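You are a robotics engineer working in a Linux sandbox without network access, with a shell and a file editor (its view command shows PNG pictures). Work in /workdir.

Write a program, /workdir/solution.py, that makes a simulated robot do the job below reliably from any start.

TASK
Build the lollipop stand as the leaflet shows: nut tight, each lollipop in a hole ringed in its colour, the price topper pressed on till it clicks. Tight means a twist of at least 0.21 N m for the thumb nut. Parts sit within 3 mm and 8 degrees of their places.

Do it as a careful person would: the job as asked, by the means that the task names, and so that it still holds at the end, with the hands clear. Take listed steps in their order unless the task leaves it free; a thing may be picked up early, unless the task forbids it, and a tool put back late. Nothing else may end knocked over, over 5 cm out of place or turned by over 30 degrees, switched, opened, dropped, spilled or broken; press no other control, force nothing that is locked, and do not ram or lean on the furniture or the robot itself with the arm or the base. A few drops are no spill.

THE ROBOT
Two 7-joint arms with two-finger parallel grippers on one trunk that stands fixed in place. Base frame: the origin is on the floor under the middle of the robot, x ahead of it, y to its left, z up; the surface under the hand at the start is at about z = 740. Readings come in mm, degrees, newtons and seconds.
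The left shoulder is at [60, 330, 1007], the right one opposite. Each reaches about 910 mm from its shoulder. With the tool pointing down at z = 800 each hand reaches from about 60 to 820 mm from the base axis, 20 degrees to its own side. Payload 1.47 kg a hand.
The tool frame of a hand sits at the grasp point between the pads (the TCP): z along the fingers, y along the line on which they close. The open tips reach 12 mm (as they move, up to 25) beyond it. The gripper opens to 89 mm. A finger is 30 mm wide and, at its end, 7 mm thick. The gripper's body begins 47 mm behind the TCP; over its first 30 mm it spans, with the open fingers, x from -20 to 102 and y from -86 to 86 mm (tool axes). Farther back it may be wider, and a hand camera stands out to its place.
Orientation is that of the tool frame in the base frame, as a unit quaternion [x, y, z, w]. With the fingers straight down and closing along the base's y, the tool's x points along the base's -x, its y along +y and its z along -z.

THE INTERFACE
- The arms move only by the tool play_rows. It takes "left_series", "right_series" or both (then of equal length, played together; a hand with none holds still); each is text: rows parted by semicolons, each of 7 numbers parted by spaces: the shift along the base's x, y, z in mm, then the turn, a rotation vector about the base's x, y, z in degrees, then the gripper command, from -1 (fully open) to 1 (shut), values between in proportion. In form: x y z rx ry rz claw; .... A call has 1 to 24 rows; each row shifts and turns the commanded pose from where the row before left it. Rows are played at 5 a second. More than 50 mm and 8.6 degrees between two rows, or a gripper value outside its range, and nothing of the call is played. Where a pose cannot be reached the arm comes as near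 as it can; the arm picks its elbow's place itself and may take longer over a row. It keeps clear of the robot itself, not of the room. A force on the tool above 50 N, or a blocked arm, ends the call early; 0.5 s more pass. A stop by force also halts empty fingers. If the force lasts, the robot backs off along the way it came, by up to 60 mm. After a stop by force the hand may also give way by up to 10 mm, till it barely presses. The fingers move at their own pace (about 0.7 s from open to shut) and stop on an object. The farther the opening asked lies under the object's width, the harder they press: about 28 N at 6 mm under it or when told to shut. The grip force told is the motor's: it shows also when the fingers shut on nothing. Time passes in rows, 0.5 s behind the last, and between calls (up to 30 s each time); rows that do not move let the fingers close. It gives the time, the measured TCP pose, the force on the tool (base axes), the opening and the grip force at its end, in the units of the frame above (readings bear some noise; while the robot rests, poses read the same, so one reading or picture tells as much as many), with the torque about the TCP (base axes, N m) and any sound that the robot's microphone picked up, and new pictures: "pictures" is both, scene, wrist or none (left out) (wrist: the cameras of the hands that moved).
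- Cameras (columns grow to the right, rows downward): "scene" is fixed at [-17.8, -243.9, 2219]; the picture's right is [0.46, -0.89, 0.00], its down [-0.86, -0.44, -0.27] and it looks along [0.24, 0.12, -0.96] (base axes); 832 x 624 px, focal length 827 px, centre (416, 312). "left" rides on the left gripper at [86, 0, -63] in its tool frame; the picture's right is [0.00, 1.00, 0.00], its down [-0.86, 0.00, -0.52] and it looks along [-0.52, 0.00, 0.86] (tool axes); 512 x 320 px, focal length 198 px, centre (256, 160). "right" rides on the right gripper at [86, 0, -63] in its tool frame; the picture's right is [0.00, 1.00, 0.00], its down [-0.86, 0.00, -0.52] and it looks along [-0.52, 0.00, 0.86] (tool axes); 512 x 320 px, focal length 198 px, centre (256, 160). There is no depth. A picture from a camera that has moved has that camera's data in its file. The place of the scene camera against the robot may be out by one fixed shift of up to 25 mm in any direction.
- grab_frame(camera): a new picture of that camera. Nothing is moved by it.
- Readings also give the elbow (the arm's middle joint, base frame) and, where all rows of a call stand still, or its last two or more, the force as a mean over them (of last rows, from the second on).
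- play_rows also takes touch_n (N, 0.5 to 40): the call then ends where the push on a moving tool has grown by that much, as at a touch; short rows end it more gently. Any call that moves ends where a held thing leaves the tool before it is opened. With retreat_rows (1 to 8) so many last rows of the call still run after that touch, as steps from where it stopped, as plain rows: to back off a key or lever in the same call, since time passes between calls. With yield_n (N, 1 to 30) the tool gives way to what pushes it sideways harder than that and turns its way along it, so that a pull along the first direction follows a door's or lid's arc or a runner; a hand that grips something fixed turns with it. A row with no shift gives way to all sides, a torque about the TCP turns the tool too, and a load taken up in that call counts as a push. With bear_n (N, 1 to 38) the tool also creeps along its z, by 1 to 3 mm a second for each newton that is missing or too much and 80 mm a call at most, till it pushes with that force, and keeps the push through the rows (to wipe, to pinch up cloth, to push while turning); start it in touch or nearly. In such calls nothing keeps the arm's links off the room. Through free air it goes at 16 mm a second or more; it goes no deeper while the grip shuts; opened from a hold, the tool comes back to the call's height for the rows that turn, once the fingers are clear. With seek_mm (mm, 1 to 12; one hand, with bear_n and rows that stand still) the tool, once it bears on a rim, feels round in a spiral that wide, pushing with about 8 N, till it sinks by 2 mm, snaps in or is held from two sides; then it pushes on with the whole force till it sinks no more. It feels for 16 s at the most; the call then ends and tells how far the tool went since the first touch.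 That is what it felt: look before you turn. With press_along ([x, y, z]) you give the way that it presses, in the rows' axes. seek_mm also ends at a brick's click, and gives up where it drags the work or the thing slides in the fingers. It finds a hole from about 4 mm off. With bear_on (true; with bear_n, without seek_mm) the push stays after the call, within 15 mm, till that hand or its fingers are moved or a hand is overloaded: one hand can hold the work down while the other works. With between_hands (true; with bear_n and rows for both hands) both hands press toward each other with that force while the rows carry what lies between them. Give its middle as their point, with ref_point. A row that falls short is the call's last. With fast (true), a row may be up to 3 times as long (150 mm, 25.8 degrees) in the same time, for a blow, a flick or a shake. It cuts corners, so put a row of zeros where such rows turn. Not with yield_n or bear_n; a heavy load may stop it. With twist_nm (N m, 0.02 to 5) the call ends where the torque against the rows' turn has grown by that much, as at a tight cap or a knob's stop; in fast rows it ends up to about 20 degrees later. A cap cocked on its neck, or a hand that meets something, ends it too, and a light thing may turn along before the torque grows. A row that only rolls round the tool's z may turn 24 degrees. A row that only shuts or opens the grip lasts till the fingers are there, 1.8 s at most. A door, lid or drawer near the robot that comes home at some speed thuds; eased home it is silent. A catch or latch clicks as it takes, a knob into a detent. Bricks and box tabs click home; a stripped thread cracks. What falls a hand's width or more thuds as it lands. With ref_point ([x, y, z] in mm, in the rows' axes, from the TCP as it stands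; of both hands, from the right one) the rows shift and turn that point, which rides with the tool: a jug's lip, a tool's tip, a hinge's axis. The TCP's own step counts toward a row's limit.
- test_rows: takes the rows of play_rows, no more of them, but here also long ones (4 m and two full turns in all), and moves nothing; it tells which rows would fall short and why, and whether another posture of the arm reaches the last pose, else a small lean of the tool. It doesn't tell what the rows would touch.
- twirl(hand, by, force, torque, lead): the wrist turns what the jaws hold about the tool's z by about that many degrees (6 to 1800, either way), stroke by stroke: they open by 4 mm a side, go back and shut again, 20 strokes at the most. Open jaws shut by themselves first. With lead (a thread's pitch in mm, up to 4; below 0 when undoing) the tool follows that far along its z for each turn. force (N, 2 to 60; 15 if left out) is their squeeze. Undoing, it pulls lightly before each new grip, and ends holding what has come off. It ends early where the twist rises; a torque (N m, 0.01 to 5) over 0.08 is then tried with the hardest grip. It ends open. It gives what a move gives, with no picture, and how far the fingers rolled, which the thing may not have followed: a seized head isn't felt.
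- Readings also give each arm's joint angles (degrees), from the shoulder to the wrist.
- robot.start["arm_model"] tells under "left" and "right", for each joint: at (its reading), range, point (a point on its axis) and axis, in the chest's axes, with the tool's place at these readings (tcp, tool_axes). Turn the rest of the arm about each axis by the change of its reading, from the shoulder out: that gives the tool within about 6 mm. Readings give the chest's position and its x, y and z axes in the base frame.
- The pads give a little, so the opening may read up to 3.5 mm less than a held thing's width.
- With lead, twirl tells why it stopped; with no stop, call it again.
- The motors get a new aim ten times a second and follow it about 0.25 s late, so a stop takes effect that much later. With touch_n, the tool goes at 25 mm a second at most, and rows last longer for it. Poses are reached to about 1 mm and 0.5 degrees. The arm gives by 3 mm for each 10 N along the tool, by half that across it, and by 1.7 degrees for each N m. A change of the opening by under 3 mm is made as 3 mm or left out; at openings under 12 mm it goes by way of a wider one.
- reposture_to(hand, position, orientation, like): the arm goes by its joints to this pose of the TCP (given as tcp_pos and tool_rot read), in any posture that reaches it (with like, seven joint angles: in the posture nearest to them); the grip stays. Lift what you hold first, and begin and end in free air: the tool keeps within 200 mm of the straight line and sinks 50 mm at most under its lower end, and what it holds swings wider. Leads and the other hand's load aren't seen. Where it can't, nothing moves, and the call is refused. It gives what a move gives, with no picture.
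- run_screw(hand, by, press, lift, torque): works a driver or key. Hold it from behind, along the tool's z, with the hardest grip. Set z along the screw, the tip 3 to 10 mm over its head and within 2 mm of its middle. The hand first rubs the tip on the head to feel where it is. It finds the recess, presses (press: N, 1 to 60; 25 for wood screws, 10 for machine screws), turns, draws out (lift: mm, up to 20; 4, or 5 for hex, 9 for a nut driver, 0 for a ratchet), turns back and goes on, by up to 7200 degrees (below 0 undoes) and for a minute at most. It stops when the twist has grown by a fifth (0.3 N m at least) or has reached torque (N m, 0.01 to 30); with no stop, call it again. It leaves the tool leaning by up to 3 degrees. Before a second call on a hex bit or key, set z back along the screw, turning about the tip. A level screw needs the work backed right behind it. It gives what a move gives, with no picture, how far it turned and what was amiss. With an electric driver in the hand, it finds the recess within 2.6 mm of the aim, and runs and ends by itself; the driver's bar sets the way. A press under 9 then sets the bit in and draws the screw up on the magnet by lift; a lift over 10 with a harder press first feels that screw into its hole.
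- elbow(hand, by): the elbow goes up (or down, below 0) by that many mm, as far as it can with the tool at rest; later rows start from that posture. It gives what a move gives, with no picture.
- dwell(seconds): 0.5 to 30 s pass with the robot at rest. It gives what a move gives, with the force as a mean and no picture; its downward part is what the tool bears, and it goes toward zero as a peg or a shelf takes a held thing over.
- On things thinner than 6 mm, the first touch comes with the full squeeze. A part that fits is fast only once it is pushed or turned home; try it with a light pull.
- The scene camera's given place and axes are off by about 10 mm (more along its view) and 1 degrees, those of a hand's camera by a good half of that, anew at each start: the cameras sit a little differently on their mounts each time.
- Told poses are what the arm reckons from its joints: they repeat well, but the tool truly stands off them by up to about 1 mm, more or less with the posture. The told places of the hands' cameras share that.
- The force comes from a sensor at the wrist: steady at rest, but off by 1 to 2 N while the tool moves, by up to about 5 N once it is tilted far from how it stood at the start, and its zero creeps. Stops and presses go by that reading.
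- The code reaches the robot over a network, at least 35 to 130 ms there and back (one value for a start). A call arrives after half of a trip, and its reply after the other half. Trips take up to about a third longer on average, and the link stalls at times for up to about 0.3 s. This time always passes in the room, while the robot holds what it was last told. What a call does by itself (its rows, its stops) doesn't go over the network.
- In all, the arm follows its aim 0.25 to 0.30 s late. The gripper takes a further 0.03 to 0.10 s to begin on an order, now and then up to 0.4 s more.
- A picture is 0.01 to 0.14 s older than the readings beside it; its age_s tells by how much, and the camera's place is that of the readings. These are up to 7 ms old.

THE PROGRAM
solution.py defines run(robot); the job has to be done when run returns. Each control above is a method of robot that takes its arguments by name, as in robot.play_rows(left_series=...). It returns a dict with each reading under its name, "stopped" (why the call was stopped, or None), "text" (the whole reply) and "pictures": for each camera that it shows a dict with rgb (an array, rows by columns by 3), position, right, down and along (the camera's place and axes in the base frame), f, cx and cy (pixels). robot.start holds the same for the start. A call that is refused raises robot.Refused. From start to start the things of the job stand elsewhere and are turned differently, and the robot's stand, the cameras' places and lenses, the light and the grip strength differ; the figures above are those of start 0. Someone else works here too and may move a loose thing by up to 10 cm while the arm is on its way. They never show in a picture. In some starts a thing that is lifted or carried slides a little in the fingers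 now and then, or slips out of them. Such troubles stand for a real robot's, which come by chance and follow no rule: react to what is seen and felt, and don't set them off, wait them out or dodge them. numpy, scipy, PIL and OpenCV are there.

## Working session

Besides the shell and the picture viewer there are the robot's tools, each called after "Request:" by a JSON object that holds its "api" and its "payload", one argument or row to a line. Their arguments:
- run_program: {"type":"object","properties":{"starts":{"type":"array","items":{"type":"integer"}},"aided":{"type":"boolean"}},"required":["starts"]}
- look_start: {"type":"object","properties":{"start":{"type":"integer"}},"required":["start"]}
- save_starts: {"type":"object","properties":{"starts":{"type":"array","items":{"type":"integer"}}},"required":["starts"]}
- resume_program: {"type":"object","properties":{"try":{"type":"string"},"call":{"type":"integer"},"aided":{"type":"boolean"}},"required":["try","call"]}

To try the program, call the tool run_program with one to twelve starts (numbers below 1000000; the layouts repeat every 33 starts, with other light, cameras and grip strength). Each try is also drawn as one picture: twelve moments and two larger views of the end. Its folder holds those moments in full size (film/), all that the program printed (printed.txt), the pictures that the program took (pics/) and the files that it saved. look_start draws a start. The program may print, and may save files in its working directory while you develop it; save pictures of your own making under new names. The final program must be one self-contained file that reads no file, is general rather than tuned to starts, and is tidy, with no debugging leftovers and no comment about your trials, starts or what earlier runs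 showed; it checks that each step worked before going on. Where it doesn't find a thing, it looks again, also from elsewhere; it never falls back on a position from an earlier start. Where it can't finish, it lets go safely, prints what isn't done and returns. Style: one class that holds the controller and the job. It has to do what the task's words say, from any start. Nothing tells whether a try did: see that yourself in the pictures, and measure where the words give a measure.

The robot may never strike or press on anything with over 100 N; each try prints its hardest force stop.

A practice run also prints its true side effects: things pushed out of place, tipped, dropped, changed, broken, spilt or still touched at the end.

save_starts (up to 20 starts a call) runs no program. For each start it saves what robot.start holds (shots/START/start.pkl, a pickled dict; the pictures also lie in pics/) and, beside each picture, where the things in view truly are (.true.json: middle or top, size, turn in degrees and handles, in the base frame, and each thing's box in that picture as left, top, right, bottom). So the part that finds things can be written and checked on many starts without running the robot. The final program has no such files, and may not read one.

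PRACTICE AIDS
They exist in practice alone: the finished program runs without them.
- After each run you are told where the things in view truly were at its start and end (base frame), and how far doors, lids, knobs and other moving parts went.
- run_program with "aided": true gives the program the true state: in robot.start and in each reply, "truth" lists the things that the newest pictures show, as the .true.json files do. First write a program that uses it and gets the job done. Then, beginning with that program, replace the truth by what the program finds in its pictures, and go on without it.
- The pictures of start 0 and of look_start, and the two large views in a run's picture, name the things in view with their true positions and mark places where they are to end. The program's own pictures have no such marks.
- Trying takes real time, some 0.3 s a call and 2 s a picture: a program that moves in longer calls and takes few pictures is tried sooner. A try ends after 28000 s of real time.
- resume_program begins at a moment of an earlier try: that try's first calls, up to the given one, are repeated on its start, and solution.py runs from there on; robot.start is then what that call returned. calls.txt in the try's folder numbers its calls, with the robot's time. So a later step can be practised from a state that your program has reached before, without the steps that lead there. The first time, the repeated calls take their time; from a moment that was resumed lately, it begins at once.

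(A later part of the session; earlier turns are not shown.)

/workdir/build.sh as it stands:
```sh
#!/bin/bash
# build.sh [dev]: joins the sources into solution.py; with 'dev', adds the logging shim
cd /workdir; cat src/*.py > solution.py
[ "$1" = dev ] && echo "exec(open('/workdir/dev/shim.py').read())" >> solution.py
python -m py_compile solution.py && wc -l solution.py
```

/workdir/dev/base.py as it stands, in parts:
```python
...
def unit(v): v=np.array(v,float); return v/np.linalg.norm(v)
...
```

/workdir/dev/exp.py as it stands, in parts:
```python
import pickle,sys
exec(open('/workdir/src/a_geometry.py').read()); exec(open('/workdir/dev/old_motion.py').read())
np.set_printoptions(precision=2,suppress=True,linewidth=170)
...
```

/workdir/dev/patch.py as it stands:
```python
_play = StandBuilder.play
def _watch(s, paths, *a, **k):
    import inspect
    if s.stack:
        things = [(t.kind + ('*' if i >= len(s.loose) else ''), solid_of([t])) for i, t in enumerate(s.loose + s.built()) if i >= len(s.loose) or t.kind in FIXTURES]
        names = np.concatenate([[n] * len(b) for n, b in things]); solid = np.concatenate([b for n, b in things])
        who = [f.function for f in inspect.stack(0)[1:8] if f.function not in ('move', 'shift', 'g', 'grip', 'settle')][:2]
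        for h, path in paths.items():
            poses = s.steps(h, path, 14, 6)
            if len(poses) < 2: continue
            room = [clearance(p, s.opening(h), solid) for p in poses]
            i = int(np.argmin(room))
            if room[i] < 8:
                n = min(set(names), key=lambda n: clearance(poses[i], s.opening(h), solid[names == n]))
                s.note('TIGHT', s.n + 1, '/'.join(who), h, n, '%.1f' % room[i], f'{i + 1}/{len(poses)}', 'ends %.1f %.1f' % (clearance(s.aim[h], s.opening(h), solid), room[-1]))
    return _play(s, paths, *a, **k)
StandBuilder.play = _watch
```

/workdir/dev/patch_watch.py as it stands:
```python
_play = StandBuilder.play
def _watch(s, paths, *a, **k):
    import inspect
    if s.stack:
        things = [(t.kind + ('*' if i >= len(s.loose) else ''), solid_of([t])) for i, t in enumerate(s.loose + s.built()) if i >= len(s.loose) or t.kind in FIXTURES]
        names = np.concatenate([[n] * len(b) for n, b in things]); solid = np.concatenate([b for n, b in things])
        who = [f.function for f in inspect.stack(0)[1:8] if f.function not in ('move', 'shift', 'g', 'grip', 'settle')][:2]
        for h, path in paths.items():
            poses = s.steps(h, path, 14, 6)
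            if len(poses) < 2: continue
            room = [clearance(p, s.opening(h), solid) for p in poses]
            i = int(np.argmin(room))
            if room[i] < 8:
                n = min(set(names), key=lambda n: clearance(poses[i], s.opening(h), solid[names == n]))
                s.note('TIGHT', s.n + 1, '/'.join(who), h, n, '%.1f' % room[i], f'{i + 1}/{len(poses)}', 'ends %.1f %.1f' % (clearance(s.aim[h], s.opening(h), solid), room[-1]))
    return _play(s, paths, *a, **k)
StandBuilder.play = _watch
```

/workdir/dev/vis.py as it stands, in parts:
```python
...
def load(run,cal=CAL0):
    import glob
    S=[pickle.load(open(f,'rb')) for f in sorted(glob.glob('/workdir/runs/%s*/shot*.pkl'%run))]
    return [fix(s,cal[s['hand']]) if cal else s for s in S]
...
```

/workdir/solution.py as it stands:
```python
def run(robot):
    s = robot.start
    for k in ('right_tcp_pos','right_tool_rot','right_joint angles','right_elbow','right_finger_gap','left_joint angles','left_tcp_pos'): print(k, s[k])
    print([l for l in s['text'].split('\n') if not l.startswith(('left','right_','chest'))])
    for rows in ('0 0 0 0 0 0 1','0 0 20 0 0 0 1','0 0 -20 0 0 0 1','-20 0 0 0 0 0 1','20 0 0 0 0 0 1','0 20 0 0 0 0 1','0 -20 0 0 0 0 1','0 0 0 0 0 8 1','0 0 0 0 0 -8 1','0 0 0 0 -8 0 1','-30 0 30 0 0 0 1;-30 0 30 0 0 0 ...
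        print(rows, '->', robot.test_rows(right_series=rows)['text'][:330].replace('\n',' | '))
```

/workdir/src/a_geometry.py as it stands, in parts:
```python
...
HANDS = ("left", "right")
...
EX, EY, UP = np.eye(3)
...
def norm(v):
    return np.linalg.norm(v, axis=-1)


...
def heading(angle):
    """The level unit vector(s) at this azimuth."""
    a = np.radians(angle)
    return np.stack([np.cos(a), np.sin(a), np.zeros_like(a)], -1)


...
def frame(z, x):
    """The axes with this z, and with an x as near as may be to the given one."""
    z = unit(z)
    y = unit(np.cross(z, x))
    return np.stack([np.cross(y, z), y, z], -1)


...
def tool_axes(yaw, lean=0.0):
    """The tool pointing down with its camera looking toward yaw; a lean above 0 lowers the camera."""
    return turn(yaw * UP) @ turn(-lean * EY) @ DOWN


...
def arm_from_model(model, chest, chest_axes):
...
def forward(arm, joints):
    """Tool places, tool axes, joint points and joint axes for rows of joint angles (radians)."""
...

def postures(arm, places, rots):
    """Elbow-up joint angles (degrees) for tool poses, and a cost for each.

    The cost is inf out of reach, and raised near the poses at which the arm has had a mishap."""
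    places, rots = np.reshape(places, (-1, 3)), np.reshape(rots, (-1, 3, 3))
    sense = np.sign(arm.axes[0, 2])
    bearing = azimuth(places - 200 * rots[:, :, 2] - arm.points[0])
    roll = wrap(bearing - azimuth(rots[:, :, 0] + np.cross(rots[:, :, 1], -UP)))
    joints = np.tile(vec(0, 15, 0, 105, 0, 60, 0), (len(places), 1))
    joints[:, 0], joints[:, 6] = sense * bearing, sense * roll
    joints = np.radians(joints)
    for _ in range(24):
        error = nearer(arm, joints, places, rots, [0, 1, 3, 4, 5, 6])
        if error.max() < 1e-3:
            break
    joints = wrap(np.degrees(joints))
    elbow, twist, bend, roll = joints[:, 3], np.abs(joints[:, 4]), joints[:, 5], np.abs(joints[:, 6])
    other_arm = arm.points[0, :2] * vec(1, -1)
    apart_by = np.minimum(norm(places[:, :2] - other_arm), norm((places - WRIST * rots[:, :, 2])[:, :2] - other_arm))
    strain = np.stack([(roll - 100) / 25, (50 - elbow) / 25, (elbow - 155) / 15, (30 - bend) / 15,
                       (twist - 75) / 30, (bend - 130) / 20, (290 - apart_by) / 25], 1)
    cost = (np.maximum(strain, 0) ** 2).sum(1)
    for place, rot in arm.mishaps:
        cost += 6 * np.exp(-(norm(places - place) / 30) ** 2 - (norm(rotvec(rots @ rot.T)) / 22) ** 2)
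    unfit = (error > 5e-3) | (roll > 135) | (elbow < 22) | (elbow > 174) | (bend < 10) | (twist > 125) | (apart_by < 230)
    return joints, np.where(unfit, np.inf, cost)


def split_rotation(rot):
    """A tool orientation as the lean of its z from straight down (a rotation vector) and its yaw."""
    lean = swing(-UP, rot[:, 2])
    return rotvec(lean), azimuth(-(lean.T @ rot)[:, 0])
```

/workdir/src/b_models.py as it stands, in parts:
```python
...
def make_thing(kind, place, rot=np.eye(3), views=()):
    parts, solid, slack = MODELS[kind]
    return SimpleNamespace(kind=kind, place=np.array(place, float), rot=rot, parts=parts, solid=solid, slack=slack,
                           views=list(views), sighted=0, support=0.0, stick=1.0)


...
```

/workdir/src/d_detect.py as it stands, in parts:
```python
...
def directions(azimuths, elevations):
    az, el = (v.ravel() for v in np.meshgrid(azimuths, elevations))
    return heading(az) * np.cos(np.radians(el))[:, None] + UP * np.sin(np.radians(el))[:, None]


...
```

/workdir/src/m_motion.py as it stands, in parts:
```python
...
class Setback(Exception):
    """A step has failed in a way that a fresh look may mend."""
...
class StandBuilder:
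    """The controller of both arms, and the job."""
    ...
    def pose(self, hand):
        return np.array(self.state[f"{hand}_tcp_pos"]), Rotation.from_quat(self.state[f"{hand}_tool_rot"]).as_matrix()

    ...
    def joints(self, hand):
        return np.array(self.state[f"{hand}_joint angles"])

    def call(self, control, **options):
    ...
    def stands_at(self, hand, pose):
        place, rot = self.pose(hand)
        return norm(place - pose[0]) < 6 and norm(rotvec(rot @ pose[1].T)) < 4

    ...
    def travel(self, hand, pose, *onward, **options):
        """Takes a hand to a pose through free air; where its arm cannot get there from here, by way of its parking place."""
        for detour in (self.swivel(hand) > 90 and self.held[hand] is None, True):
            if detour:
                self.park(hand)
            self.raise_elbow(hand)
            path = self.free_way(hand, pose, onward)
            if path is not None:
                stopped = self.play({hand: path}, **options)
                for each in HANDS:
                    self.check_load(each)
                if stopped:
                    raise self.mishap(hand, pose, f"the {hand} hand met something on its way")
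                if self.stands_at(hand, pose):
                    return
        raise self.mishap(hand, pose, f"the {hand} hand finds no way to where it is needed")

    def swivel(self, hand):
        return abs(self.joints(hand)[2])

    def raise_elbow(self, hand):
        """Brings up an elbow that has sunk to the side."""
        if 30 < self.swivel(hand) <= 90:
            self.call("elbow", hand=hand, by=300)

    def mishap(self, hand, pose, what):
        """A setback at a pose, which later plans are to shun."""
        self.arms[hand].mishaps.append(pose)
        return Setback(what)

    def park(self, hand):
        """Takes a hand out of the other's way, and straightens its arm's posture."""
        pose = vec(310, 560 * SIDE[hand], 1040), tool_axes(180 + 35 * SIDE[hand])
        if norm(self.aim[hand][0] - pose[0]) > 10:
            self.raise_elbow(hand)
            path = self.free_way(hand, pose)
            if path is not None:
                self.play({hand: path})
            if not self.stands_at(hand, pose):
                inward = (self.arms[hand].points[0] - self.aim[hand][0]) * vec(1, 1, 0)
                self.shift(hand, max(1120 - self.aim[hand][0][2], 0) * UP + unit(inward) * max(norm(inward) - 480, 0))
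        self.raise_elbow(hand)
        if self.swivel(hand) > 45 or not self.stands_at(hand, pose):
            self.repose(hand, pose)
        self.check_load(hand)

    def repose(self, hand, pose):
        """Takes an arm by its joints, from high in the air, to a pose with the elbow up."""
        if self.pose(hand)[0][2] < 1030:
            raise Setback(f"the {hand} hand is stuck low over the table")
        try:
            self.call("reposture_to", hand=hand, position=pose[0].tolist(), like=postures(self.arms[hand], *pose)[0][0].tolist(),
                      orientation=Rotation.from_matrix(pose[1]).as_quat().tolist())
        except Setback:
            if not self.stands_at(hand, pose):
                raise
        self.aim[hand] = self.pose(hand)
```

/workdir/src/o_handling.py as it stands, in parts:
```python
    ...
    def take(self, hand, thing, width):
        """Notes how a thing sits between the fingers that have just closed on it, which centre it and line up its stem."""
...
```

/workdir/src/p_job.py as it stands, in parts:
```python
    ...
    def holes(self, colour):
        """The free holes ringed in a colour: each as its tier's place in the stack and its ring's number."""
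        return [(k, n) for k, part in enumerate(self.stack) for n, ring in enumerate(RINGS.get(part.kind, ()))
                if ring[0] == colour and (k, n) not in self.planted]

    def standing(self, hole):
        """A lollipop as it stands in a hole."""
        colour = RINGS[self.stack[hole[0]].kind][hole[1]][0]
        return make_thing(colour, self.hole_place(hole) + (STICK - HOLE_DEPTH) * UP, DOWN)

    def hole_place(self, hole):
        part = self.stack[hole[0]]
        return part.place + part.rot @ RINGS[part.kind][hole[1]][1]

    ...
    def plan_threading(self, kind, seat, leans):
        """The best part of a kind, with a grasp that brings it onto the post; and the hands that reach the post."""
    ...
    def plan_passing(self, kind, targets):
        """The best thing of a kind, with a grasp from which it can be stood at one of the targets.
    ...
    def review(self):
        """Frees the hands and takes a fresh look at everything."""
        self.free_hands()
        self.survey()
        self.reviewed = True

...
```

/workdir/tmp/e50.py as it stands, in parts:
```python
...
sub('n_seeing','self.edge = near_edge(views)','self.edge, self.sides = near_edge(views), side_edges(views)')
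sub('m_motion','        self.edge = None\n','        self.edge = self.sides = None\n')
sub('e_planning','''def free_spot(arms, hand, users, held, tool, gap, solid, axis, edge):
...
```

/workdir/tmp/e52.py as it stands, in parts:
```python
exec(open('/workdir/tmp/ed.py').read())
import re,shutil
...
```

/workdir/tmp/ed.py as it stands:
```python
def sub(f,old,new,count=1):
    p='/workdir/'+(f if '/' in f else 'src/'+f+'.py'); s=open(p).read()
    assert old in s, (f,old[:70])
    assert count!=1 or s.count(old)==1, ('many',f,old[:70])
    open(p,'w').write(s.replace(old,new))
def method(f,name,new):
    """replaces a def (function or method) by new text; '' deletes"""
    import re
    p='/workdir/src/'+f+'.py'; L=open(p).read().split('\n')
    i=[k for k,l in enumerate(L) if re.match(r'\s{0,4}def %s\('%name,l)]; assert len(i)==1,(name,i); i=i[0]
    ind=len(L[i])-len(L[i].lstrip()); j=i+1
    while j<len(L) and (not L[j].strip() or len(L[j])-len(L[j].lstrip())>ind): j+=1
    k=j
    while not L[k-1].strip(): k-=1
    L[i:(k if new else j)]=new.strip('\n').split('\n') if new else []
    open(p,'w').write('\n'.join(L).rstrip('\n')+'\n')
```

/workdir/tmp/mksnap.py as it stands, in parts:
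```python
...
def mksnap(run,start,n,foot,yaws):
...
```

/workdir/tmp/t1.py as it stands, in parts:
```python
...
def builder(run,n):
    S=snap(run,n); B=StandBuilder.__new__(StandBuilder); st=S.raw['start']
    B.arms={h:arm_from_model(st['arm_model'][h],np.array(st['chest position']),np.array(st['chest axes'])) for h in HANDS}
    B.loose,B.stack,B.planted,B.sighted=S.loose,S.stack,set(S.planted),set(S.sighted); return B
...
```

Request:
{"api": "resume_program", "payload": {
  "try": "062_start235",
  "call": 633
}}

```text
start 235: the program ran to its end; ended at 1234 s after 11 calls; force stops 0; side effects: lolly lemon is still touched; picture: runs/063_start235/film.png
truly, at the start (base frame, mm): stand foot middle [509.0, -61.0, 828.0], turned 180.0 degrees; large tier middle [629.0, 220.0, 761.0], turned 11.0 degrees; small tier middle [427.0, 266.0, 759.0], turned -106.0 degrees; spacer middle [594.0, 374.0, 751.0], turned -12.0 degrees; spacer middle [819.0, 317.0, 751.0], turned 117.0 degrees; collar middle [438.0, 47.0, 744.0], turned -5.0 degrees; red lollipop middle [698.0, -263.0, 748.0], turned -168.0 degrees; red lollipop middle [314.0, -377.0, 741.0], turned 169.0 degrees; red lollipop middle [701.0, -454.0, 748.0], turned 127.0 degrees; red lollipop middle [759.0, -404.0, 748.0], turned 35.0 degrees; green lollipop middle [498.0, -501.0, 748.0], turned 103.0 degrees; green lollipop middle [369.0, -220.0, 748.0], turned 129.0 degrees; green lollipop middle [405.0, -455.0, 748.0], turned -91.0 degrees; green lollipop middle [340.0, -415.0, 747.0], turned 135.0 degrees; yellow lollipop middle [498.0, -230.0, 748.0], turned 28.0 degrees; yellow lollipop middle [476.0, -302.0, 748.0], turned -107.0 degrees
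truly, at the end (base frame, mm): stand foot middle [509.0, -61.0, 828.0], turned 180.0 degrees; large tier middle [509.0, -60.0, 799.0], turned -1.0 degrees; small tier middle [509.0, -61.0, 861.0], turned -91.0 degrees; spacer middle [509.0, -60.0, 767.0], turned -13.0 degrees; collar middle [509.0, -60.0, 884.0], turned -5.0 degrees; red lollipop middle [587.0, -62.0, 829.0], turned 79.0 degrees; red lollipop middle [432.0, -59.0, 829.0], turned 93.0 degrees; red lollipop middle [509.0, 17.0, 829.0], turned 163.0 degrees; red lollipop middle [507.0, -137.0, 829.0], turned 4.0 degrees; green lollipop middle [564.0, -8.0, 829.0], turned 132.0 degrees; green lollipop middle [456.0, -5.0, 829.0], turned -65.0 degrees; green lollipop middle [563.0, -117.0, 829.0], turned 50.0 degrees; green lollipop middle [453.0, -116.0, 829.0], turned -55.0 degrees; yellow lollipop middle [477.0, -31.0, 893.0], turned 105.0 degrees; yellow lollipop middle [476.0, -302.0, 748.0], turned -107.0 degrees; yellow lollipop middle [788.0, -284.0, 823.0], turned 119.0 degrees
right_tcp_pos [778.8, -288.1, 841.3]
right_tool_rot [0.968, 0.252, 0.001, 0.0]
right_joint angles [2.6, 74.0, 4.3, 20.5, -4.1, 85.5, -25.1]
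right_elbow [355.9, -313.0, 1037.0]
right_finger_gap 4.1
left_joint angles [-53.4, -27.3, 8.2, 130.5, 4.1, 76.9, -11.9]
left_tcp_pos [308.1, 561.5, 1039.7]
['t: 1232.5', "right joints allow a turn about the tool's z of: [0.0, -10.0]"]
0 0 0 0 0 0 1 -> every row is in reach
0 0 20 0 0 0 1 -> right hand would fall short: row 1 (row 1: the arm is stretched; short by 20.0 mm and 0.0 degrees; no clear posture reaches the last pose from here; it does with the tool turned by [7.0, -13.0, 0.0] degrees about the base axes)
0 0 -20 0 0 0 1 -> every row is in reach
-20 0 0 0 0 0 1 -> every row is in reach
20 0 0 0 0 0 1 -> right hand would fall short: row 1 (row 1: the arm is stretched; short by 21.0 mm and 0.0 degrees; no clear posture reaches the last pose from here; it does with the tool turned by [15.0, -26.0, 0.0] degrees about the base axes)
0 20 0 0 0 0 1 -> right hand would fall short: row 1 (row 1: the arm is stretched; short by 20.0 mm and 0.0 degrees; no clear posture reaches the last pose from here; it does with the tool turned by [7.0, -13.0, 0.0] degrees about the base axes)
0 -20 0 0 0 0 1 -> every row is in reach
0 0 0 0 0 8 1 -> every row is in reach
0 0 0 0 0 -8 1 -> every row is in reach
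0 0 0 0 -8 0 1 -> right hand would fall short: row 1 (row 1: joint 4 at its end (1 is at the shoulder); short by 1.0 mm and 4.0 degrees; another posture of the arm reaches the last pose)
-30 0 30 0 0 0 1;-30 0 30 0 0 0 1;-30 0 30 0 0 0 1 -> right hand would fall short: row 1, 2, 3 (row 1: joint 4 at its end (1 is at the shoulder); short by 8.0 mm and 0.0 degrees; another posture of the arm reaches the last pose)
```

```bash
cd /workdir && ./build.sh && python - <<'E'
exec(open('/workdir/tmp/t1.py').read())
import pickle
st=pickle.load(open('/workdir/shots/230/start.pkl','rb')); print(st['arm_model']['right']['range'])
arm=arm_from_model(st['arm_model']['right'],np.array(st['chest position']),np.array(st['chest axes']))
J=np.tile(vec(2.6, 74.0, 4.3, 20.5, -4.1, 85.5, -25.1),(13,1)); J[:,3]=np.arange(0,61,5)
p,r,pts,ax=forward(arm,np.radians(J)); print(np.c_[J[:,3],norm(pts[:,5]-pts[:,1])]); print(pts[4])
for z in (766,800,841,860):
  for x in (740,760,770,778.8): print(x,z,*postures(arm,vec(x,-288,z),tool_axes(-151)))
E
```

```text
2366 solution.py
[[-175.0, 175.0], [-116.0, 118.0], [-175.0, 175.0], [-3.0, 181.0], [-175.0, 175.0], [-95.0, 178.0], [-175.0, 175.0]]
[[  0.   635.98]
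 [  5.   640.96]
 [ 10.   644.73]
 [ 15.   647.28]
 [ 20.   648.61]
 [ 25.   648.7 ]
 [ 30.   647.58]
 [ 35.   645.23]
 [ 40.   641.66]
 [ 45.   636.87]
 [ 50.   630.88]
 [ 55.   623.71]
 [ 60.   615.35]]
[[  59.63 -329.91 1006.9 ]
 [  59.63 -329.91 1006.9 ]
 [ 341.03 -317.23 1087.72]
 [ 355.2  -312.63 1037.38]
 [ 701.75 -293.65 1090.95]
 [ 701.75 -293.65 1090.95]
 [ 778.54 -288.15  994.75]]
740 766 [[  3.54  56.37   0.    65.12   0.01  58.53 -25.47]] [0.]
760 766 [[  3.44  62.56   0.    53.8    0.01  63.65 -25.57]] [0.]
770 766 [[  3.39  66.69   0.    46.21   0.01  67.11 -25.62]] [0.02]
778.8 766 [[  3.35  71.98   0.    36.48   0.    71.55 -25.66]] [0.29]
740 800 [[  3.54  53.5    0.    64.48   0.01  62.03 -25.47]] [0.]
760 800 [[  3.44  59.91   0.    52.95   0.01  67.15 -25.57]] [0.]
770 800 [[  3.39  64.23   0.    45.11   0.    70.67 -25.62]] [0.04]
778.8 800 [[  3.35  70.     0.    34.57   0.    75.44 -25.66]] [0.38]
740 841 [[  3.54  50.81   0.    62.39   0.01  66.82 -25.47]] [0.]
760 841 [[  3.44  57.73   0.    50.12   0.    72.15 -25.57]] [0.]
770 841 [[  3.39  62.69   0.    41.2    0.    76.12 -25.62]] [0.12]
778.8 841 [[  3.35  72.66   0.    22.98   0.    84.32 -25.66]] [1.17]
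740 860 [[  3.54  49.87   0.    60.89   0.01  69.26 -25.47]] [0.]
760 860 [[  3.44  57.18   0.    48.     0.    74.83 -25.57]] [0.01]
770 860 [[  3.39  62.76   0.    37.97   0.    79.27 -25.62]] [0.23]
778.8 860 [[  3.35  71.06   0.    22.9    0.    85.75 -25.66]] [inf]
```

Request:
{"api": "save_starts", "payload": {
  "starts": [235]
}}

```text
shots/235: start.pkl, pics/000_scene.true.json, pics/000_right.true.json, pics/000_left.true.json
```

```bash
cd /workdir && python - <<'E'
exec(open('/workdir/tmp/ed.py').read())
sub('a_geometry','(50 - elbow) / 25','(58 - elbow) / 15')
sub('a_geometry','(elbow < 22)','(elbow < 40)')
method('m_motion','raise_elbow','''    def raise_elbow(self, hand):
        """Bends an elbow that is stretched so straight that it locks, and brings up one that has sunk to the side."""
        if self.joints(hand)[3] < 28:
            self.repose(hand, (self.aim[hand][0] + 25 * unit(self.inward(hand)), self.aim[hand][1]))
        if 30 < self.swivel(hand) <= 90:
            self.call("elbow", hand=hand, by=300)

    def inward(self, hand):
        """The level way from a hand to its shoulder."""
        return (self.arms[hand].points[0] - self.aim[hand][0]) * vec(1, 1, 0)
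''')
sub('m_motion','''                inward = (self.arms[hand].points[0] - self.aim[hand][0]) * vec(1, 1, 0)
''','''                inward = self.inward(hand)
''')
sub('m_motion','''not self.stands_at(hand, pose):
            self.repose(hand, pose)
''','''not self.stands_at(hand, pose):
            if self.pose(hand)[0][2] < 1030:
                raise Setback(f"the {hand} hand is stuck low over the table")
            self.repose(hand, pose)
''')
sub('m_motion','''        """Takes an arm by its joints, from high in the air, to a pose with the elbow up."""
        if self.pose(hand)[0][2] < 1030:
            raise Setback(f"the {hand} hand is stuck low over the table")
''','''        """Takes an arm by its joints to a pose with the elbow up."""
''')
E
sed -n '/def swivel/,$p' src/m_motion.py
ln -sfn pics runs/062_start235/v; python - <<'E'
exec(open('/workdir/tmp/mksnap.py').read())
mksnap('062_start235',235,633,(509,-61),{'foot':180,'large tier':-1,'small tier':-91})
E
cp dev/patch_watch.py dev/patch.py && cat >> dev/patch.py <<'E'
_build = StandBuilder.build
def _b2(s):
    s.gap['right'] = 0.0
    s.planted = {(2, k) for k in range(8)} | {h for h in s.holes('yellow') if norm(s.hole_place(h)[:2] - vec(477, -31)) < 10}
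    s.loose += [make_thing('yellow', vec(x, y, 752.5) - 33 * heading(a + 90), frame(directions(a + 90, RESTING)[0], UP)) for x, y, a in ((476, -302, -107), (615, -459, -92))]
    s.loose += [make_thing('topper', vec(490, 120, 751), frame(EX, UP))]
    s.take('right', make_thing('yellow', vec(788, -284, 827.5) - 33 * heading(209), frame(directions(209, RESTING)[0], UP)), 4.0)
    print(s.held['right'].place)
    s.review(); _build(s)
StandBuilder.build = _b2
E
echo "062_start235 633" > dev/resume.txt; ./build.sh dev
```

```text
    def swivel(self, hand):
        return abs(self.joints(hand)[2])

    def raise_elbow(self, hand):
        """Bends an elbow that is stretched so straight that it locks, and brings up one that has sunk to the side."""
        if self.joints(hand)[3] < 28:
            self.repose(hand, (self.aim[hand][0] + 25 * unit(self.inward(hand)), self.aim[hand][1]))
        if 30 < self.swivel(hand) <= 90:
            self.call("elbow", hand=hand, by=300)

    def inward(self, hand):
        """The level way from a hand to its shoulder."""
        return (self.arms[hand].points[0] - self.aim[hand][0]) * vec(1, 1, 0)

    def mishap(self, hand, pose, what):
        """A setback at a pose, which later plans are to shun."""
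        self.arms[hand].mishaps.append(pose)
        return Setback(what)

    def park(self, hand):
        """Takes a hand out of the other's way, and straightens its arm's posture."""
        pose = vec(310, 560 * SIDE[hand], 1040), tool_axes(180 + 35 * SIDE[hand])
        if norm(self.aim[hand][0] - pose[0]) > 10:
            self.raise_elbow(hand)
            path = self.free_way(hand, pose)
            if path is not None:
                self.play({hand: path})
            if not self.stands_at(hand, pose):
                inward = self.inward(hand)
                self.shift(hand, max(1120 - self.aim[hand][0][2], 0) * UP + unit(inward) * max(norm(inward) - 480, 0))
        self.raise_elbow(hand)
        if self.swivel(hand) > 45 or not self.stands_at(hand, pose):
            if self.pose(hand)[0][2] < 1030:
                raise Setback(f"the {hand} hand is stuck low over the table")
            self.repose(hand, pose)
        self.check_load(hand)

    def repose(self, hand, pose):
        """Takes an arm by its joints to a pose with the elbow up."""
        try:
            self.call("reposture_to", hand=hand, position=pose[0].tolist(), like=postures(self.arms[hand], *pose)[0][0].tolist(),
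                      orientation=Rotation.from_matrix(pose[1]).as_quat().tolist())
        except Setback:
            if not self.stands_at(hand, pose):
                raise
        self.aim[hand] = self.pose(hand)
{'left': array([-0.48,  4.96, -0.17,  0.13,  0.02, -0.52]), 'right': array([6.26, 3.06, 3.61, 0.05, 0.54, 0.1 ])} 325.0 [-720.  720.] [('block', array([ 553.89, -384.14,  740.  ])), ('peg block', array([ 579.22, -229.52,  740.  ])), ('leaflet', array([766.03,  50.64, 740.  ]))]
2373 solution.py
```

Request:
{"api": "resume_program", "payload": {
  "try": "062_start235",
  "call": 633
}}

```text
start 235: the program ran to its end; ended at 1691 s after 237 calls; force stops 0; side effects: none; picture: runs/065_start235/film.png
truly, at the start (base frame, mm): stand foot middle [509.0, -61.0, 828.0], turned 180.0 degrees; large tier middle [629.0, 220.0, 761.0], turned 11.0 degrees; small tier middle [427.0, 266.0, 759.0], turned -106.0 degrees; spacer middle [594.0, 374.0, 751.0], turned -12.0 degrees; spacer middle [819.0, 317.0, 751.0], turned 117.0 degrees; collar middle [438.0, 47.0, 744.0], turned -5.0 degrees; red lollipop middle [698.0, -263.0, 748.0], turned -168.0 degrees; red lollipop middle [314.0, -377.0, 741.0], turned 169.0 degrees; red lollipop middle [701.0, -454.0, 748.0], turned 127.0 degrees; red lollipop middle [759.0, -404.0, 748.0], turned 35.0 degrees; green lollipop middle [498.0, -501.0, 748.0], turned 103.0 degrees; green lollipop middle [369.0, -220.0, 748.0], turned 129.0 degrees; green lollipop middle [405.0, -455.0, 748.0], turned -91.0 degrees; green lollipop middle [340.0, -415.0, 747.0], turned 135.0 degrees; yellow lollipop middle [498.0, -230.0, 748.0], turned 28.0 degrees; yellow lollipop middle [476.0, -302.0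, 748.0], turned -107.0 degrees
truly, at the end (base frame, mm): stand foot middle [509.0, -61.0, 828.0], turned 180.0 degrees; large tier middle [509.0, -60.0, 799.0], turned -1.0 degrees; small tier middle [509.0, -61.0, 861.0], turned -91.0 degrees; collar middle [510.0, -60.0, 884.0], turned -5.0 degrees; red lollipop middle [586.0, -60.0, 829.0], turned 79.0 degrees; red lollipop middle [432.0, -59.0, 829.0], turned 93.0 degrees; red lollipop middle [509.0, 17.0, 829.0], turned 164.0 degrees; red lollipop middle [507.0, -137.0, 829.0], turned 4.0 degrees; green lollipop middle [565.0, -8.0, 829.0], turned 133.0 degrees; green lollipop middle [456.0, -5.0, 829.0], turned -65.0 degrees; green lollipop middle [562.0, -116.0, 829.0], turned 50.0 degrees; green lollipop middle [454.0, -114.0, 829.0], turned -55.0 degrees; yellow lollipop middle [476.0, -30.0, 893.0], turned 104.0 degrees; yellow lollipop middle [538.0, -29.0, 893.0], turned 33.0 degrees; yellow lollipop middle [540.0, -88.0, 893.0], turned -44.0 degrees; yellow lollipop middle [481.0, -87.0, 893.0], turned -45.0 degrees
[43.   0.  13.9]
[795 pick] Setback: the topper has slipped out of the right hand.
The stand is built.
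calls 870 t 1691.0 cpu 33 stack 8 planted 12 tight True
```

```bash
cd /workdir && cp dev/patch_watch.py dev/patch.py && sed -n 1,14p runs/065_start235/log.txt | cut -c1-170; python - <<'E'
# distribution of joint 4 minima over the dev logs: how often was <40 used, and in which steps
import glob,re,collections
C=collections.Counter(); runs=0; ex=[]
for f in sorted(glob.glob('/workdir/runs/0[4-6]*/log.txt')):
    runs+=1; ctx=''; seen=set()
    for l in open(f):
        if l.startswith('#'): ctx=l.strip()[:60]
        for m in re.finditer(r'([lr]) \[[^]]*\] g[^J]*J\[([^]]*)\]',l):
            j=[int(x) for x in m.group(2).split(',')]
            if j[3]<40 and ctx not in seen:
                seen.add(ctx); C[ctx.lstrip('# ').split()[0]]+=1; ex.append((j[3],f.split('/')[-2],ctx))
print(runs,C)
for e in sorted(ex)[:40]: print(e)
E
```

```text
# free_hands @633
   634 1234.5  r1   l [308.2,561.4,1039.7] g88.7 F[0.2,-0.5,-0.7] J[-53,-27,8,131,4,77,-12] e1291 
   635 1235.4  r1   r [779.0,-288.0,840.7] g4.1 F[0.3,0.4,-0.4] J[2,74,4,21,-4,85,-25] e1040 right hand out of reach, approached as far as the arm can: row 1 (row 1: the 
## lay_down right @635
   636 1237.0 reposture_to r0   r [753.9,-289.8,841.4] g4.1 F[0.5,0.6,-0.3] M[-0.09,0.09,-0.01] J[3,55,0,55,0,70,-26] e1132 
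   638 1240.8  r14   r [684.2,-257.9,840.2] g4.1 F[0.0,1.0,-0.4] J[21,40,-20,84,14,59,78] e1201 
   639 1242.1  r3   r [683.8,-256.9,780.2] g4.1 F[0.1,0.7,0.0] J[20,45,-18,86,16,52,78] e1180 
   640 1244.2  r8 touch_n=2.5  r [684.5,-256.8,765.6] g4.1 F[0.3,0.6,0.4] M[-0.07,0.05,-0.01] J[20,46,-18,86,16,50,77] e1174 stopped in row 7 (right hand): TOUCH
   641 1245.3  r1   r [684.5,-256.8,765.6] g22.0 F[0.3,0.8,0.1] J[20,46,-18,86,16,50,77] e1174 
   642 1246.6  r3   r [683.4,-257.4,840.2] g22.0 F[0.3,0.1,0.0] J[21,39,-19,84,14,58,78] e1202 
   => lay_down [] cpu0.1
   644 1250.7  r12   r [310.7,-560.7,1039.6] g22.0 F[0.5,0.7,-0.2] J[5,-35,-37,130,-20,81,13] e1270 
   645 1252.0 elbow r0 by=300  r [310.1,-560.2,1039.6] g22.0 F[0.3,0.6,0.0] J[-15,-30,-22,130,-11,78,3] e1286 right hand out of reach, approached as far as the arm can: r
# survey @645Traceback (most recent call last):
  File "<stdin>", line 11, in <module>
IndexError: list index out of range
```

```bash
cd /workdir && python - <<'E'
import glob,re,collections
C=collections.Counter(); runs=0; ex=[]
for f in sorted(glob.glob('/workdir/runs/0[4-6]*/log.txt')):
    runs+=1; ctx=''; best={}
    for l in open(f):
        if l.startswith('#'): ctx=l.strip()[:110]
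        for m in re.finditer(r'J\[([^]]*)\]',l):
            j=[int(x) for x in re.findall(r'-?\d+',m.group(1))]
            if len(j)==7 and j[3]<42: best[ctx]=min(best.get(ctx,99),j[3])
    for c,j in best.items(): C[c.lstrip('# ').split()[0]]+=1; ex.append((j,f.split('/')[-2],c))
print(runs,C)
for e in sorted(ex)[:40]: print(e)
E
ls shots | tr '\n' ' '; sed -n 1,40p dev/lab.py
```

```text
0 1 10 11 12 13 14 15 16 17 18 19 2 20 21 22 23 230 235 24 25 26 27 28 29 3 30 31 32 33 34 35 36 4 5 6 7 8 9 import pickle,glob,time,sys
for _f in sorted(glob.glob('/workdir/src/[a-l]_*.py')): exec(compile(open(_f).read(),_f,'exec'))
np.set_printoptions(precision=2,suppress=True,linewidth=170)
def rec_view(p,mount=np.zeros(6)):
    h=p['hand']; st=p['st']
    return make_view(p,h,(np.array(st[h+'_tcp_pos']),Rotation.from_quat(st[h+'_tool_rot']).as_matrix()),st[h+'_finger_gap'],mount)
def load_survey(s):
    D=pickle.load(open(sorted(glob.glob(f'/workdir/runs/01[5-7]_start{s}/views.pkl'))[-1],'rb'))
    V=[rec_view(p) for p in D['views']]
    bal={h:table_colour([v for v in V[:12] if v.hand==h]) for h in HANDS}
    for v in V: find_tones(v,bal[v.hand])
    return V,D
def draw(view,things,scale=1,extra=None):
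    im=cv2.resize(view.rgb.clip(0,255).astype(np.uint8),None,fx=scale,fy=scale,interpolation=cv2.INTER_CUBIC)
    for t in things:
        for tone,pts,out in outline(view,t):
            for q in ((project(view,pts)+0.5)*scale-0.5):
                if 0<=q[0]<im.shape[1]-1 and 0<=q[1]<im.shape[0]-1: im[int(round(q[1])),int(round(q[0]))]=(0,0,255)
        if getattr(t,'kind','') in ('red','green','yellow'):
            a,b=((project(view,t.place+np.outer([60,82.5],t.rot[:,2]))+0.5)*scale-0.5).round().astype(int)
            cv2.line(im,tuple(map(int,a)),tuple(map(int,b)),(255,0,255),1)
    if extra is not None:
        for q in ((project(view,extra)+0.5)*scale-0.5):
            if 0<=q[0]<im.shape[1]-1 and 0<=q[1]<im.shape[0]-1: im[int(round(q[1])),int(round(q[0]))]=(255,0,255)
    return im
def crop(view,things,point,mm,size=300,extra=None):
    c=project(view,point); d=((point-view.place)@view.rot)[2]; sc=size/(2*mm*view.f/d)
    M=np.array([[sc,0,size/2-sc*c[0]],[0,sc,size/2-sc*c[1]]]); im=cv2.warpAffine(np.float32(view.rgb),M,(size,size),flags=cv2.INTER_CUBIC).clip(0,255).astype(np.uint8)
    def dots(P,col):
        for q in project(view,P)*sc+M[:,2]:
            if 0<=q[0]<size-1 and 0<=q[1]<size-1: im[int(q[1]):int(q[1])+2,int(q[0]):int(q[0])+2]=col
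    for t in things:
        for tone,pts,out in outline(view,t): dots(pts,(0,0,255))
        if getattr(t,'kind','') in ('red','green','yellow'): dots(t.place+np.outer([30,45,60,82.5],t.rot[:,2]),(255,0,255))
    if extra is not None: dots(extra,(0,255,255))
    return im
def sheet(ims,cols,f='/workdir/tmp/a.png'):
    ims=list(ims); ims+= [np.zeros_like(ims[0])]*(-len(ims)%cols)
    cv2.imwrite(f,np.vstack([np.hstack(ims[i:i+cols]) for i in range(0,len(ims),cols)])[...,::-1])
def edge_cost(views,t,reach=3):Traceback (most recent call last):
  File "<stdin>", line 10, in <module>
IndexError: list index out of range
```

```bash
cd /workdir && python - <<'E'
import glob,re,collections
C=collections.Counter(); runs=0; ex=[]
for f in sorted(glob.glob('/workdir/runs/0[4-6]*/log.txt')):
    runs+=1; ctx='# none'; best={}
    for l in open(f):
        if l.startswith('#'): ctx=l.strip()[:120]
        for m in re.finditer(r'J\[([^]]*)\]',l):
            j=[int(x) for x in re.findall(r'-?\d+',m.group(1))]
            if len(j)==7 and j[3]<42: best[ctx]=min(best.get(ctx,99),j[3])
    for c,j in best.items(): C[c.lstrip('# ').split()[0]]+=1; ex.append((j,f.split('/')[-2],re.sub(' +',' ',c)))
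print(runs,C)
for e in sorted(ex)[:30]: print(*e)
E
```

```text
63 Counter({'pick': 32, 'hand_over': 24, 'aim_stick': 9, 'sight_stand': 8, 'lay_down': 7, 'look_closer': 4, 'free_hands': 4, 'none': 1, 'check_stand': 1, 'survey': 1})
17 047_start75 # pick green[611.6 147.9 807.2] az-38 el-52 s0.65 grasp(left [639.7 124.3 775.1] lean[20.3 14.2 0. ] yaw137 o26 w4.0 c3
18 047_start75 # hand_over left 0 pose([ 0. 0. -15.] lean[0. 0. 0.] yaw-0) @408
18 051_start204 ## aim_stick left [570.7 -87.5 858. ] [[ 0.7 -0.7 0. ]
19 050_start143 ## hand_over left -10 pose([ 2.6 0. -14.8] lean[ 0. 170. 0.] yaw-180) @342
19 051_start202 ## pick spacer[818. 316.6 740. ] yaw-0.0 s0.75 grasp(left [813. 325.2 770.5] lean[-23.4 -13.5 0. ] yaw-60 o50 w29.7 
20 050_start138 ## hand_over right 0 pose([ 0. 0. -15.] lean[0. 0. 0.] yaw-0) @667
20 051_start201 ## pick spacer[878.9 307.7 740. ] yaw0.0 s0.87 grasp(left [870.1 315.1 770.6] lean[-19.9 -23.7 0. ] yaw-40 o50 w29.7 c
20 051_start207 ## aim_stick right [467.8 238.5 794. ] [[-0.9 0.5 0. ]
21 045_start75 # pick red[750.2 -21.1 752.5] az-30 el-7 s0.72 grasp(right [783.3 -42.3 770.9] lean[ 0.6 -14.3 0. ] yaw149 o16 w4.0 c
21 048_start164 ## pick red[ 760. -113.3 752.5] az23 el-7 s0.72 grasp(right [797.1 -97.6 769.1] lean[ 4.7 -11. 0. ] yaw-157 o26 w4
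21 049_start163 ## aim_stick right [474.4 260.1 794. ] [[-0.5 0.9 -0.1]
21 049_start163 ## pick topper[426.8 310.1 752.5] az170 el-7 s0.69 grasp(right [417.1 311.8 768.7] lean[ -2.1 -11.8 0. ] yaw170 o44 w2
21 056_start211 ## hand_over right 0 pose([ 0. 0. -15.] lean[0. 0. 0.] yaw-8) @1026
21 065_start235 # free_hands @633
22 047_start75 # hand_over right 0 pose([ 0. 0. -15.] lean[0. 0. 0.] yaw-0) @313
22 049_start137 ## hand_over left 0 pose([ 0. 0. -15.] lean[0. 0. 0.] yaw-0) @235
23 047_start75 # hand_over left 0 pose([ 0. 0. -15.] lean[0. 0. 0.] yaw8) @692
23 051_start202 ### lay_down right (left,right) @321
23 053_start217 # free_hands @487
24 048_start161 ## hand_over right -10 pose([-1.7 0. 79.8] lean[ -0. -10. 0.] yaw180) @653
24 055_start211 ## hand_over right 0 pose([ 0. 0. -15.] lean[0. 0. 0.] yaw-8) @698
25 049_start169 ## pick spacer[820.3 315.2 740. ] yaw0.0 s0.79 grasp(left [815.3 323.9 770.5] lean[-23.4 -13.5 0. ] yaw-60 o50 w29.7 c
28 050_start143 ## sight_stand right @273
29 048_start135 ## hand_over right 0 pose([ 0. 0. -15.] lean[0. 0. 0.] yaw-0) @483
29 049_start145 ## hand_over right 0 pose([ 0. 0. -15.] lean[0. 0. 0.] yaw-8) @435
29 051_start203 # free_hands @1550
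30 048_start135 ## pick spacer[878.1 309. 740. ] yaw-0.0 s0.85 grasp(left [869.3 316.4 770.6] lean[-19.9 -23.7 0. ] yaw-40 o50 w29.7 
30 051_start203 ### lay_down right (left,right) @1147
30 053_start217 ## pick yellow[733.8 -40.4 752.5] az-147 el-7 s0.69 grasp(left [697.2 -62.4 768.6] lean[-6.7 -4.3 0. ] yaw32 o26 w4.0 c
30 061_start230 ## pick green[601.5 112.1 752.5] az9 el-7 s0.66 grasp(right [643.8 117.3 768.6] lean[7.8 1.2 0. ] yaw-172 o26 w4.0 c4.4)
```

```bash
cd /workdir && python - <<'E'
exec(open('/workdir/tmp/ed.py').read())
sub('m_motion','[3] < 28:','[3] < 25:')
sub('m_motion','+ 25 * unit(self.inward(hand))','+ 8 * unit(self.inward(hand))')
E
cat > tmp/t50.py <<'E'
exec(open('/workdir/tmp/t1.py').read())
import re,sys,os
new=postures
src=open('/workdir/bak/src_061/a_geometry.py').read(); exec(src[src.index('def postures'):src.index('def split_rotation')]); old=postures
for d in sorted(glob.glob('/workdir/runs/'+sys.argv[1])):
    run=os.path.basename(d); out=[]; cnt=0
    for l in open(d+'/log.txt'):
        m=re.match(r'# (thread|plant|crown) (.*)@(\d+)',l)
        if not m or not os.path.exists(d+'/snap%04d.pkl'%int(m.group(3))): continue
        n=int(m.group(3)); B=builder(run,n); B.sighted=set(HANDS); cnt+=1
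        if cnt>24: break
        def plan():
            try:
                if m.group(1)=='thread': return B.plan_threading(*COLUMN[len(B.stack)-1])[0]
                if m.group(1)=='crown': return B.plan_passing('topper',{"stud": B.stack[0].place + STUD * UP})[0]
                c=m.group(2).strip(); return B.plan_passing(c,{h:B.standing(h).place for h in B.holes(c)})[0]
            except Setback as e: return SimpleNamespace(cost=-1)
        postures=new; g=plan()
        if g is None or g.cost<0 or g.cost>12:
            postures=old; o=plan(); a,b=(None if x is None else round(x.cost) for x in (o,g))
            if a!=b: out.append((n,m.group(2)[:10].strip(),a,b))
    print(run,cnt,out,flush=True)
E
(OMP_NUM_THREADS=1 python tmp/t50.py '05[01]_*' > tmp/o1.txt 2>&1 &); OMP_NUM_THREADS=1 timeout 560 python tmp/t50.py '053_*' > tmp/o2.txt 2>&1; cat tmp/o1.txt tmp/o2.txt
```

```text
050_start138 19 []
050_start139 21 []
050_start140 21 []
050_start141 20 []
050_start142 19 []
050_start143 19 []
050_start144 21 []
050_start146 19 []
050_start162 20 []
050_start170 21 []
050_start191 20 []
050_start196 21 []
053_start208 20 []
053_start209 19 []
053_start210 23 []
053_start211 16 []
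053_start212 23 []
053_start213 19 []
053_start214 23 []
053_start215 22 []
053_start216 19 []
053_start217 19 [(605, 'yellow', 4, None)]
053_start218 19 []
053_start236 19 []
```

```bash
cd /workdir && cp dev/patch_watch.py dev/patch.py && cat >> dev/patch.py <<'E'
def _b2(s):
    s.gap['right'] = 0.0
    s.raise_elbow('right'); print(s.pose('right')[0], s.joints('right'))
    s.park('right'); print(s.pose('right')[0], s.joints('right'))
StandBuilder.build = _b2
E
./build.sh dev; sleep 200; tail -n +13 tmp/o1.txt
```

```text
2373 solution.py
051_start139 20 []
051_start200 19 []
051_start201 20 [(428, 'green', 4, None)]
051_start202 21 []
051_start203 25 []
051_start204 24 []
051_start206 21 []
051_start207 21 []
```

Request:
{"api": "resume_program", "payload": {
  "try": "062_start235",
  "call": 633
}}

```text
start 235: the program ran to its end; ended at 1238 s after 3 calls; force stops 0; side effects: lolly lemon is still touched; picture: runs/066_start235/film.png
truly, at the start (base frame, mm): stand foot middle [509.0, -61.0, 828.0], turned 180.0 degrees; large tier middle [629.0, 220.0, 761.0], turned 11.0 degrees; small tier middle [427.0, 266.0, 759.0], turned -106.0 degrees; spacer middle [594.0, 374.0, 751.0], turned -12.0 degrees; spacer middle [819.0, 317.0, 751.0], turned 117.0 degrees; collar middle [438.0, 47.0, 744.0], turned -5.0 degrees; red lollipop middle [698.0, -263.0, 748.0], turned -168.0 degrees; red lollipop middle [314.0, -377.0, 741.0], turned 169.0 degrees; red lollipop middle [701.0, -454.0, 748.0], turned 127.0 degrees; red lollipop middle [759.0, -404.0, 748.0], turned 35.0 degrees; green lollipop middle [498.0, -501.0, 748.0], turned 103.0 degrees; green lollipop middle [369.0, -220.0, 748.0], turned 129.0 degrees; green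 lollipop middle [405.0, -455.0, 748.0], turned -91.0 degrees; green lollipop middle [340.0, -415.0, 747.0], turned 135.0 degrees; yellow lollipop middle [498.0, -230.0, 748.0], turned 28.0 degrees; yellow lollipop middle [476.0, -302.0, 748.0], turned -107.0 degrees
truly, at the end (base frame, mm): stand foot middle [509.0, -61.0, 828.0], turned 180.0 degrees; large tier middle [509.0, -60.0, 799.0], turned -1.0 degrees; small tier middle [509.0, -61.0, 861.0], turned -91.0 degrees; collar middle [509.0, -60.0, 884.0], turned -5.0 degrees; red lollipop middle [587.0, -62.0, 829.0], turned 79.0 degrees; red lollipop middle [432.0, -59.0, 829.0], turned 93.0 degrees; red lollipop middle [509.0, 17.0, 829.0], turned 163.0 degrees; red lollipop middle [507.0, -137.0, 829.0], turned 4.0 degrees; green lollipop middle [564.0, -8.0, 829.0], turned 132.0 degrees; green lollipop middle [456.0, -5.0, 829.0], turned -65.0 degrees; green lollipop middle [563.0, -117.0, 829.0], turned 50.0 degrees; green lollipop middle [453.0, -116.0, 829.0], turned -55.0 degrees; yellow lollipop middle [477.0, -31.0, 893.0], turned 105.0 degrees; yellow lollipop middle [476.0, -302.0, 748.0], turned -107.0 degrees; yellow lollipop middle [318.0, -567.0, 1023.0], turned 55.0 degrees; yellow lollipop middle [615.0, -459.0, 748.0], turned -92.0 degrees
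[ 770.5 -288.7  841.3] [  3.2  62.9   0.2  40.7  -0.1  76.4 -25.8]
[ 309.5 -560.  1040.4] [-18.6 -29.4 -19.1 130.7  -9.5  77.2   1.6]
calls 636 t 1238.4 cpu 2 stack 7 planted 0 tight True
```

```bash
cd /workdir && cp dev/patch_watch.py dev/patch.py && pkill -f t50.py; cp -r src bak/src_067 && ./build.sh && python tmp/lint.py && cp solution.py bak/solution_plain_067.py && echo && grep -c "open(\|exec(\|/workdir" solution.py; tail -3 solution.py
```

```text
2372 solution.py
unused method __init__
undefined set()
undefined self set()
max len 135 9
red 7; yellow 8; green 3; wood 11; table 4; ground 3; pale 7; black 4; dark 4; stick 2; white 2; 
0

def run(robot):
    StandBuilder(robot).build()
```

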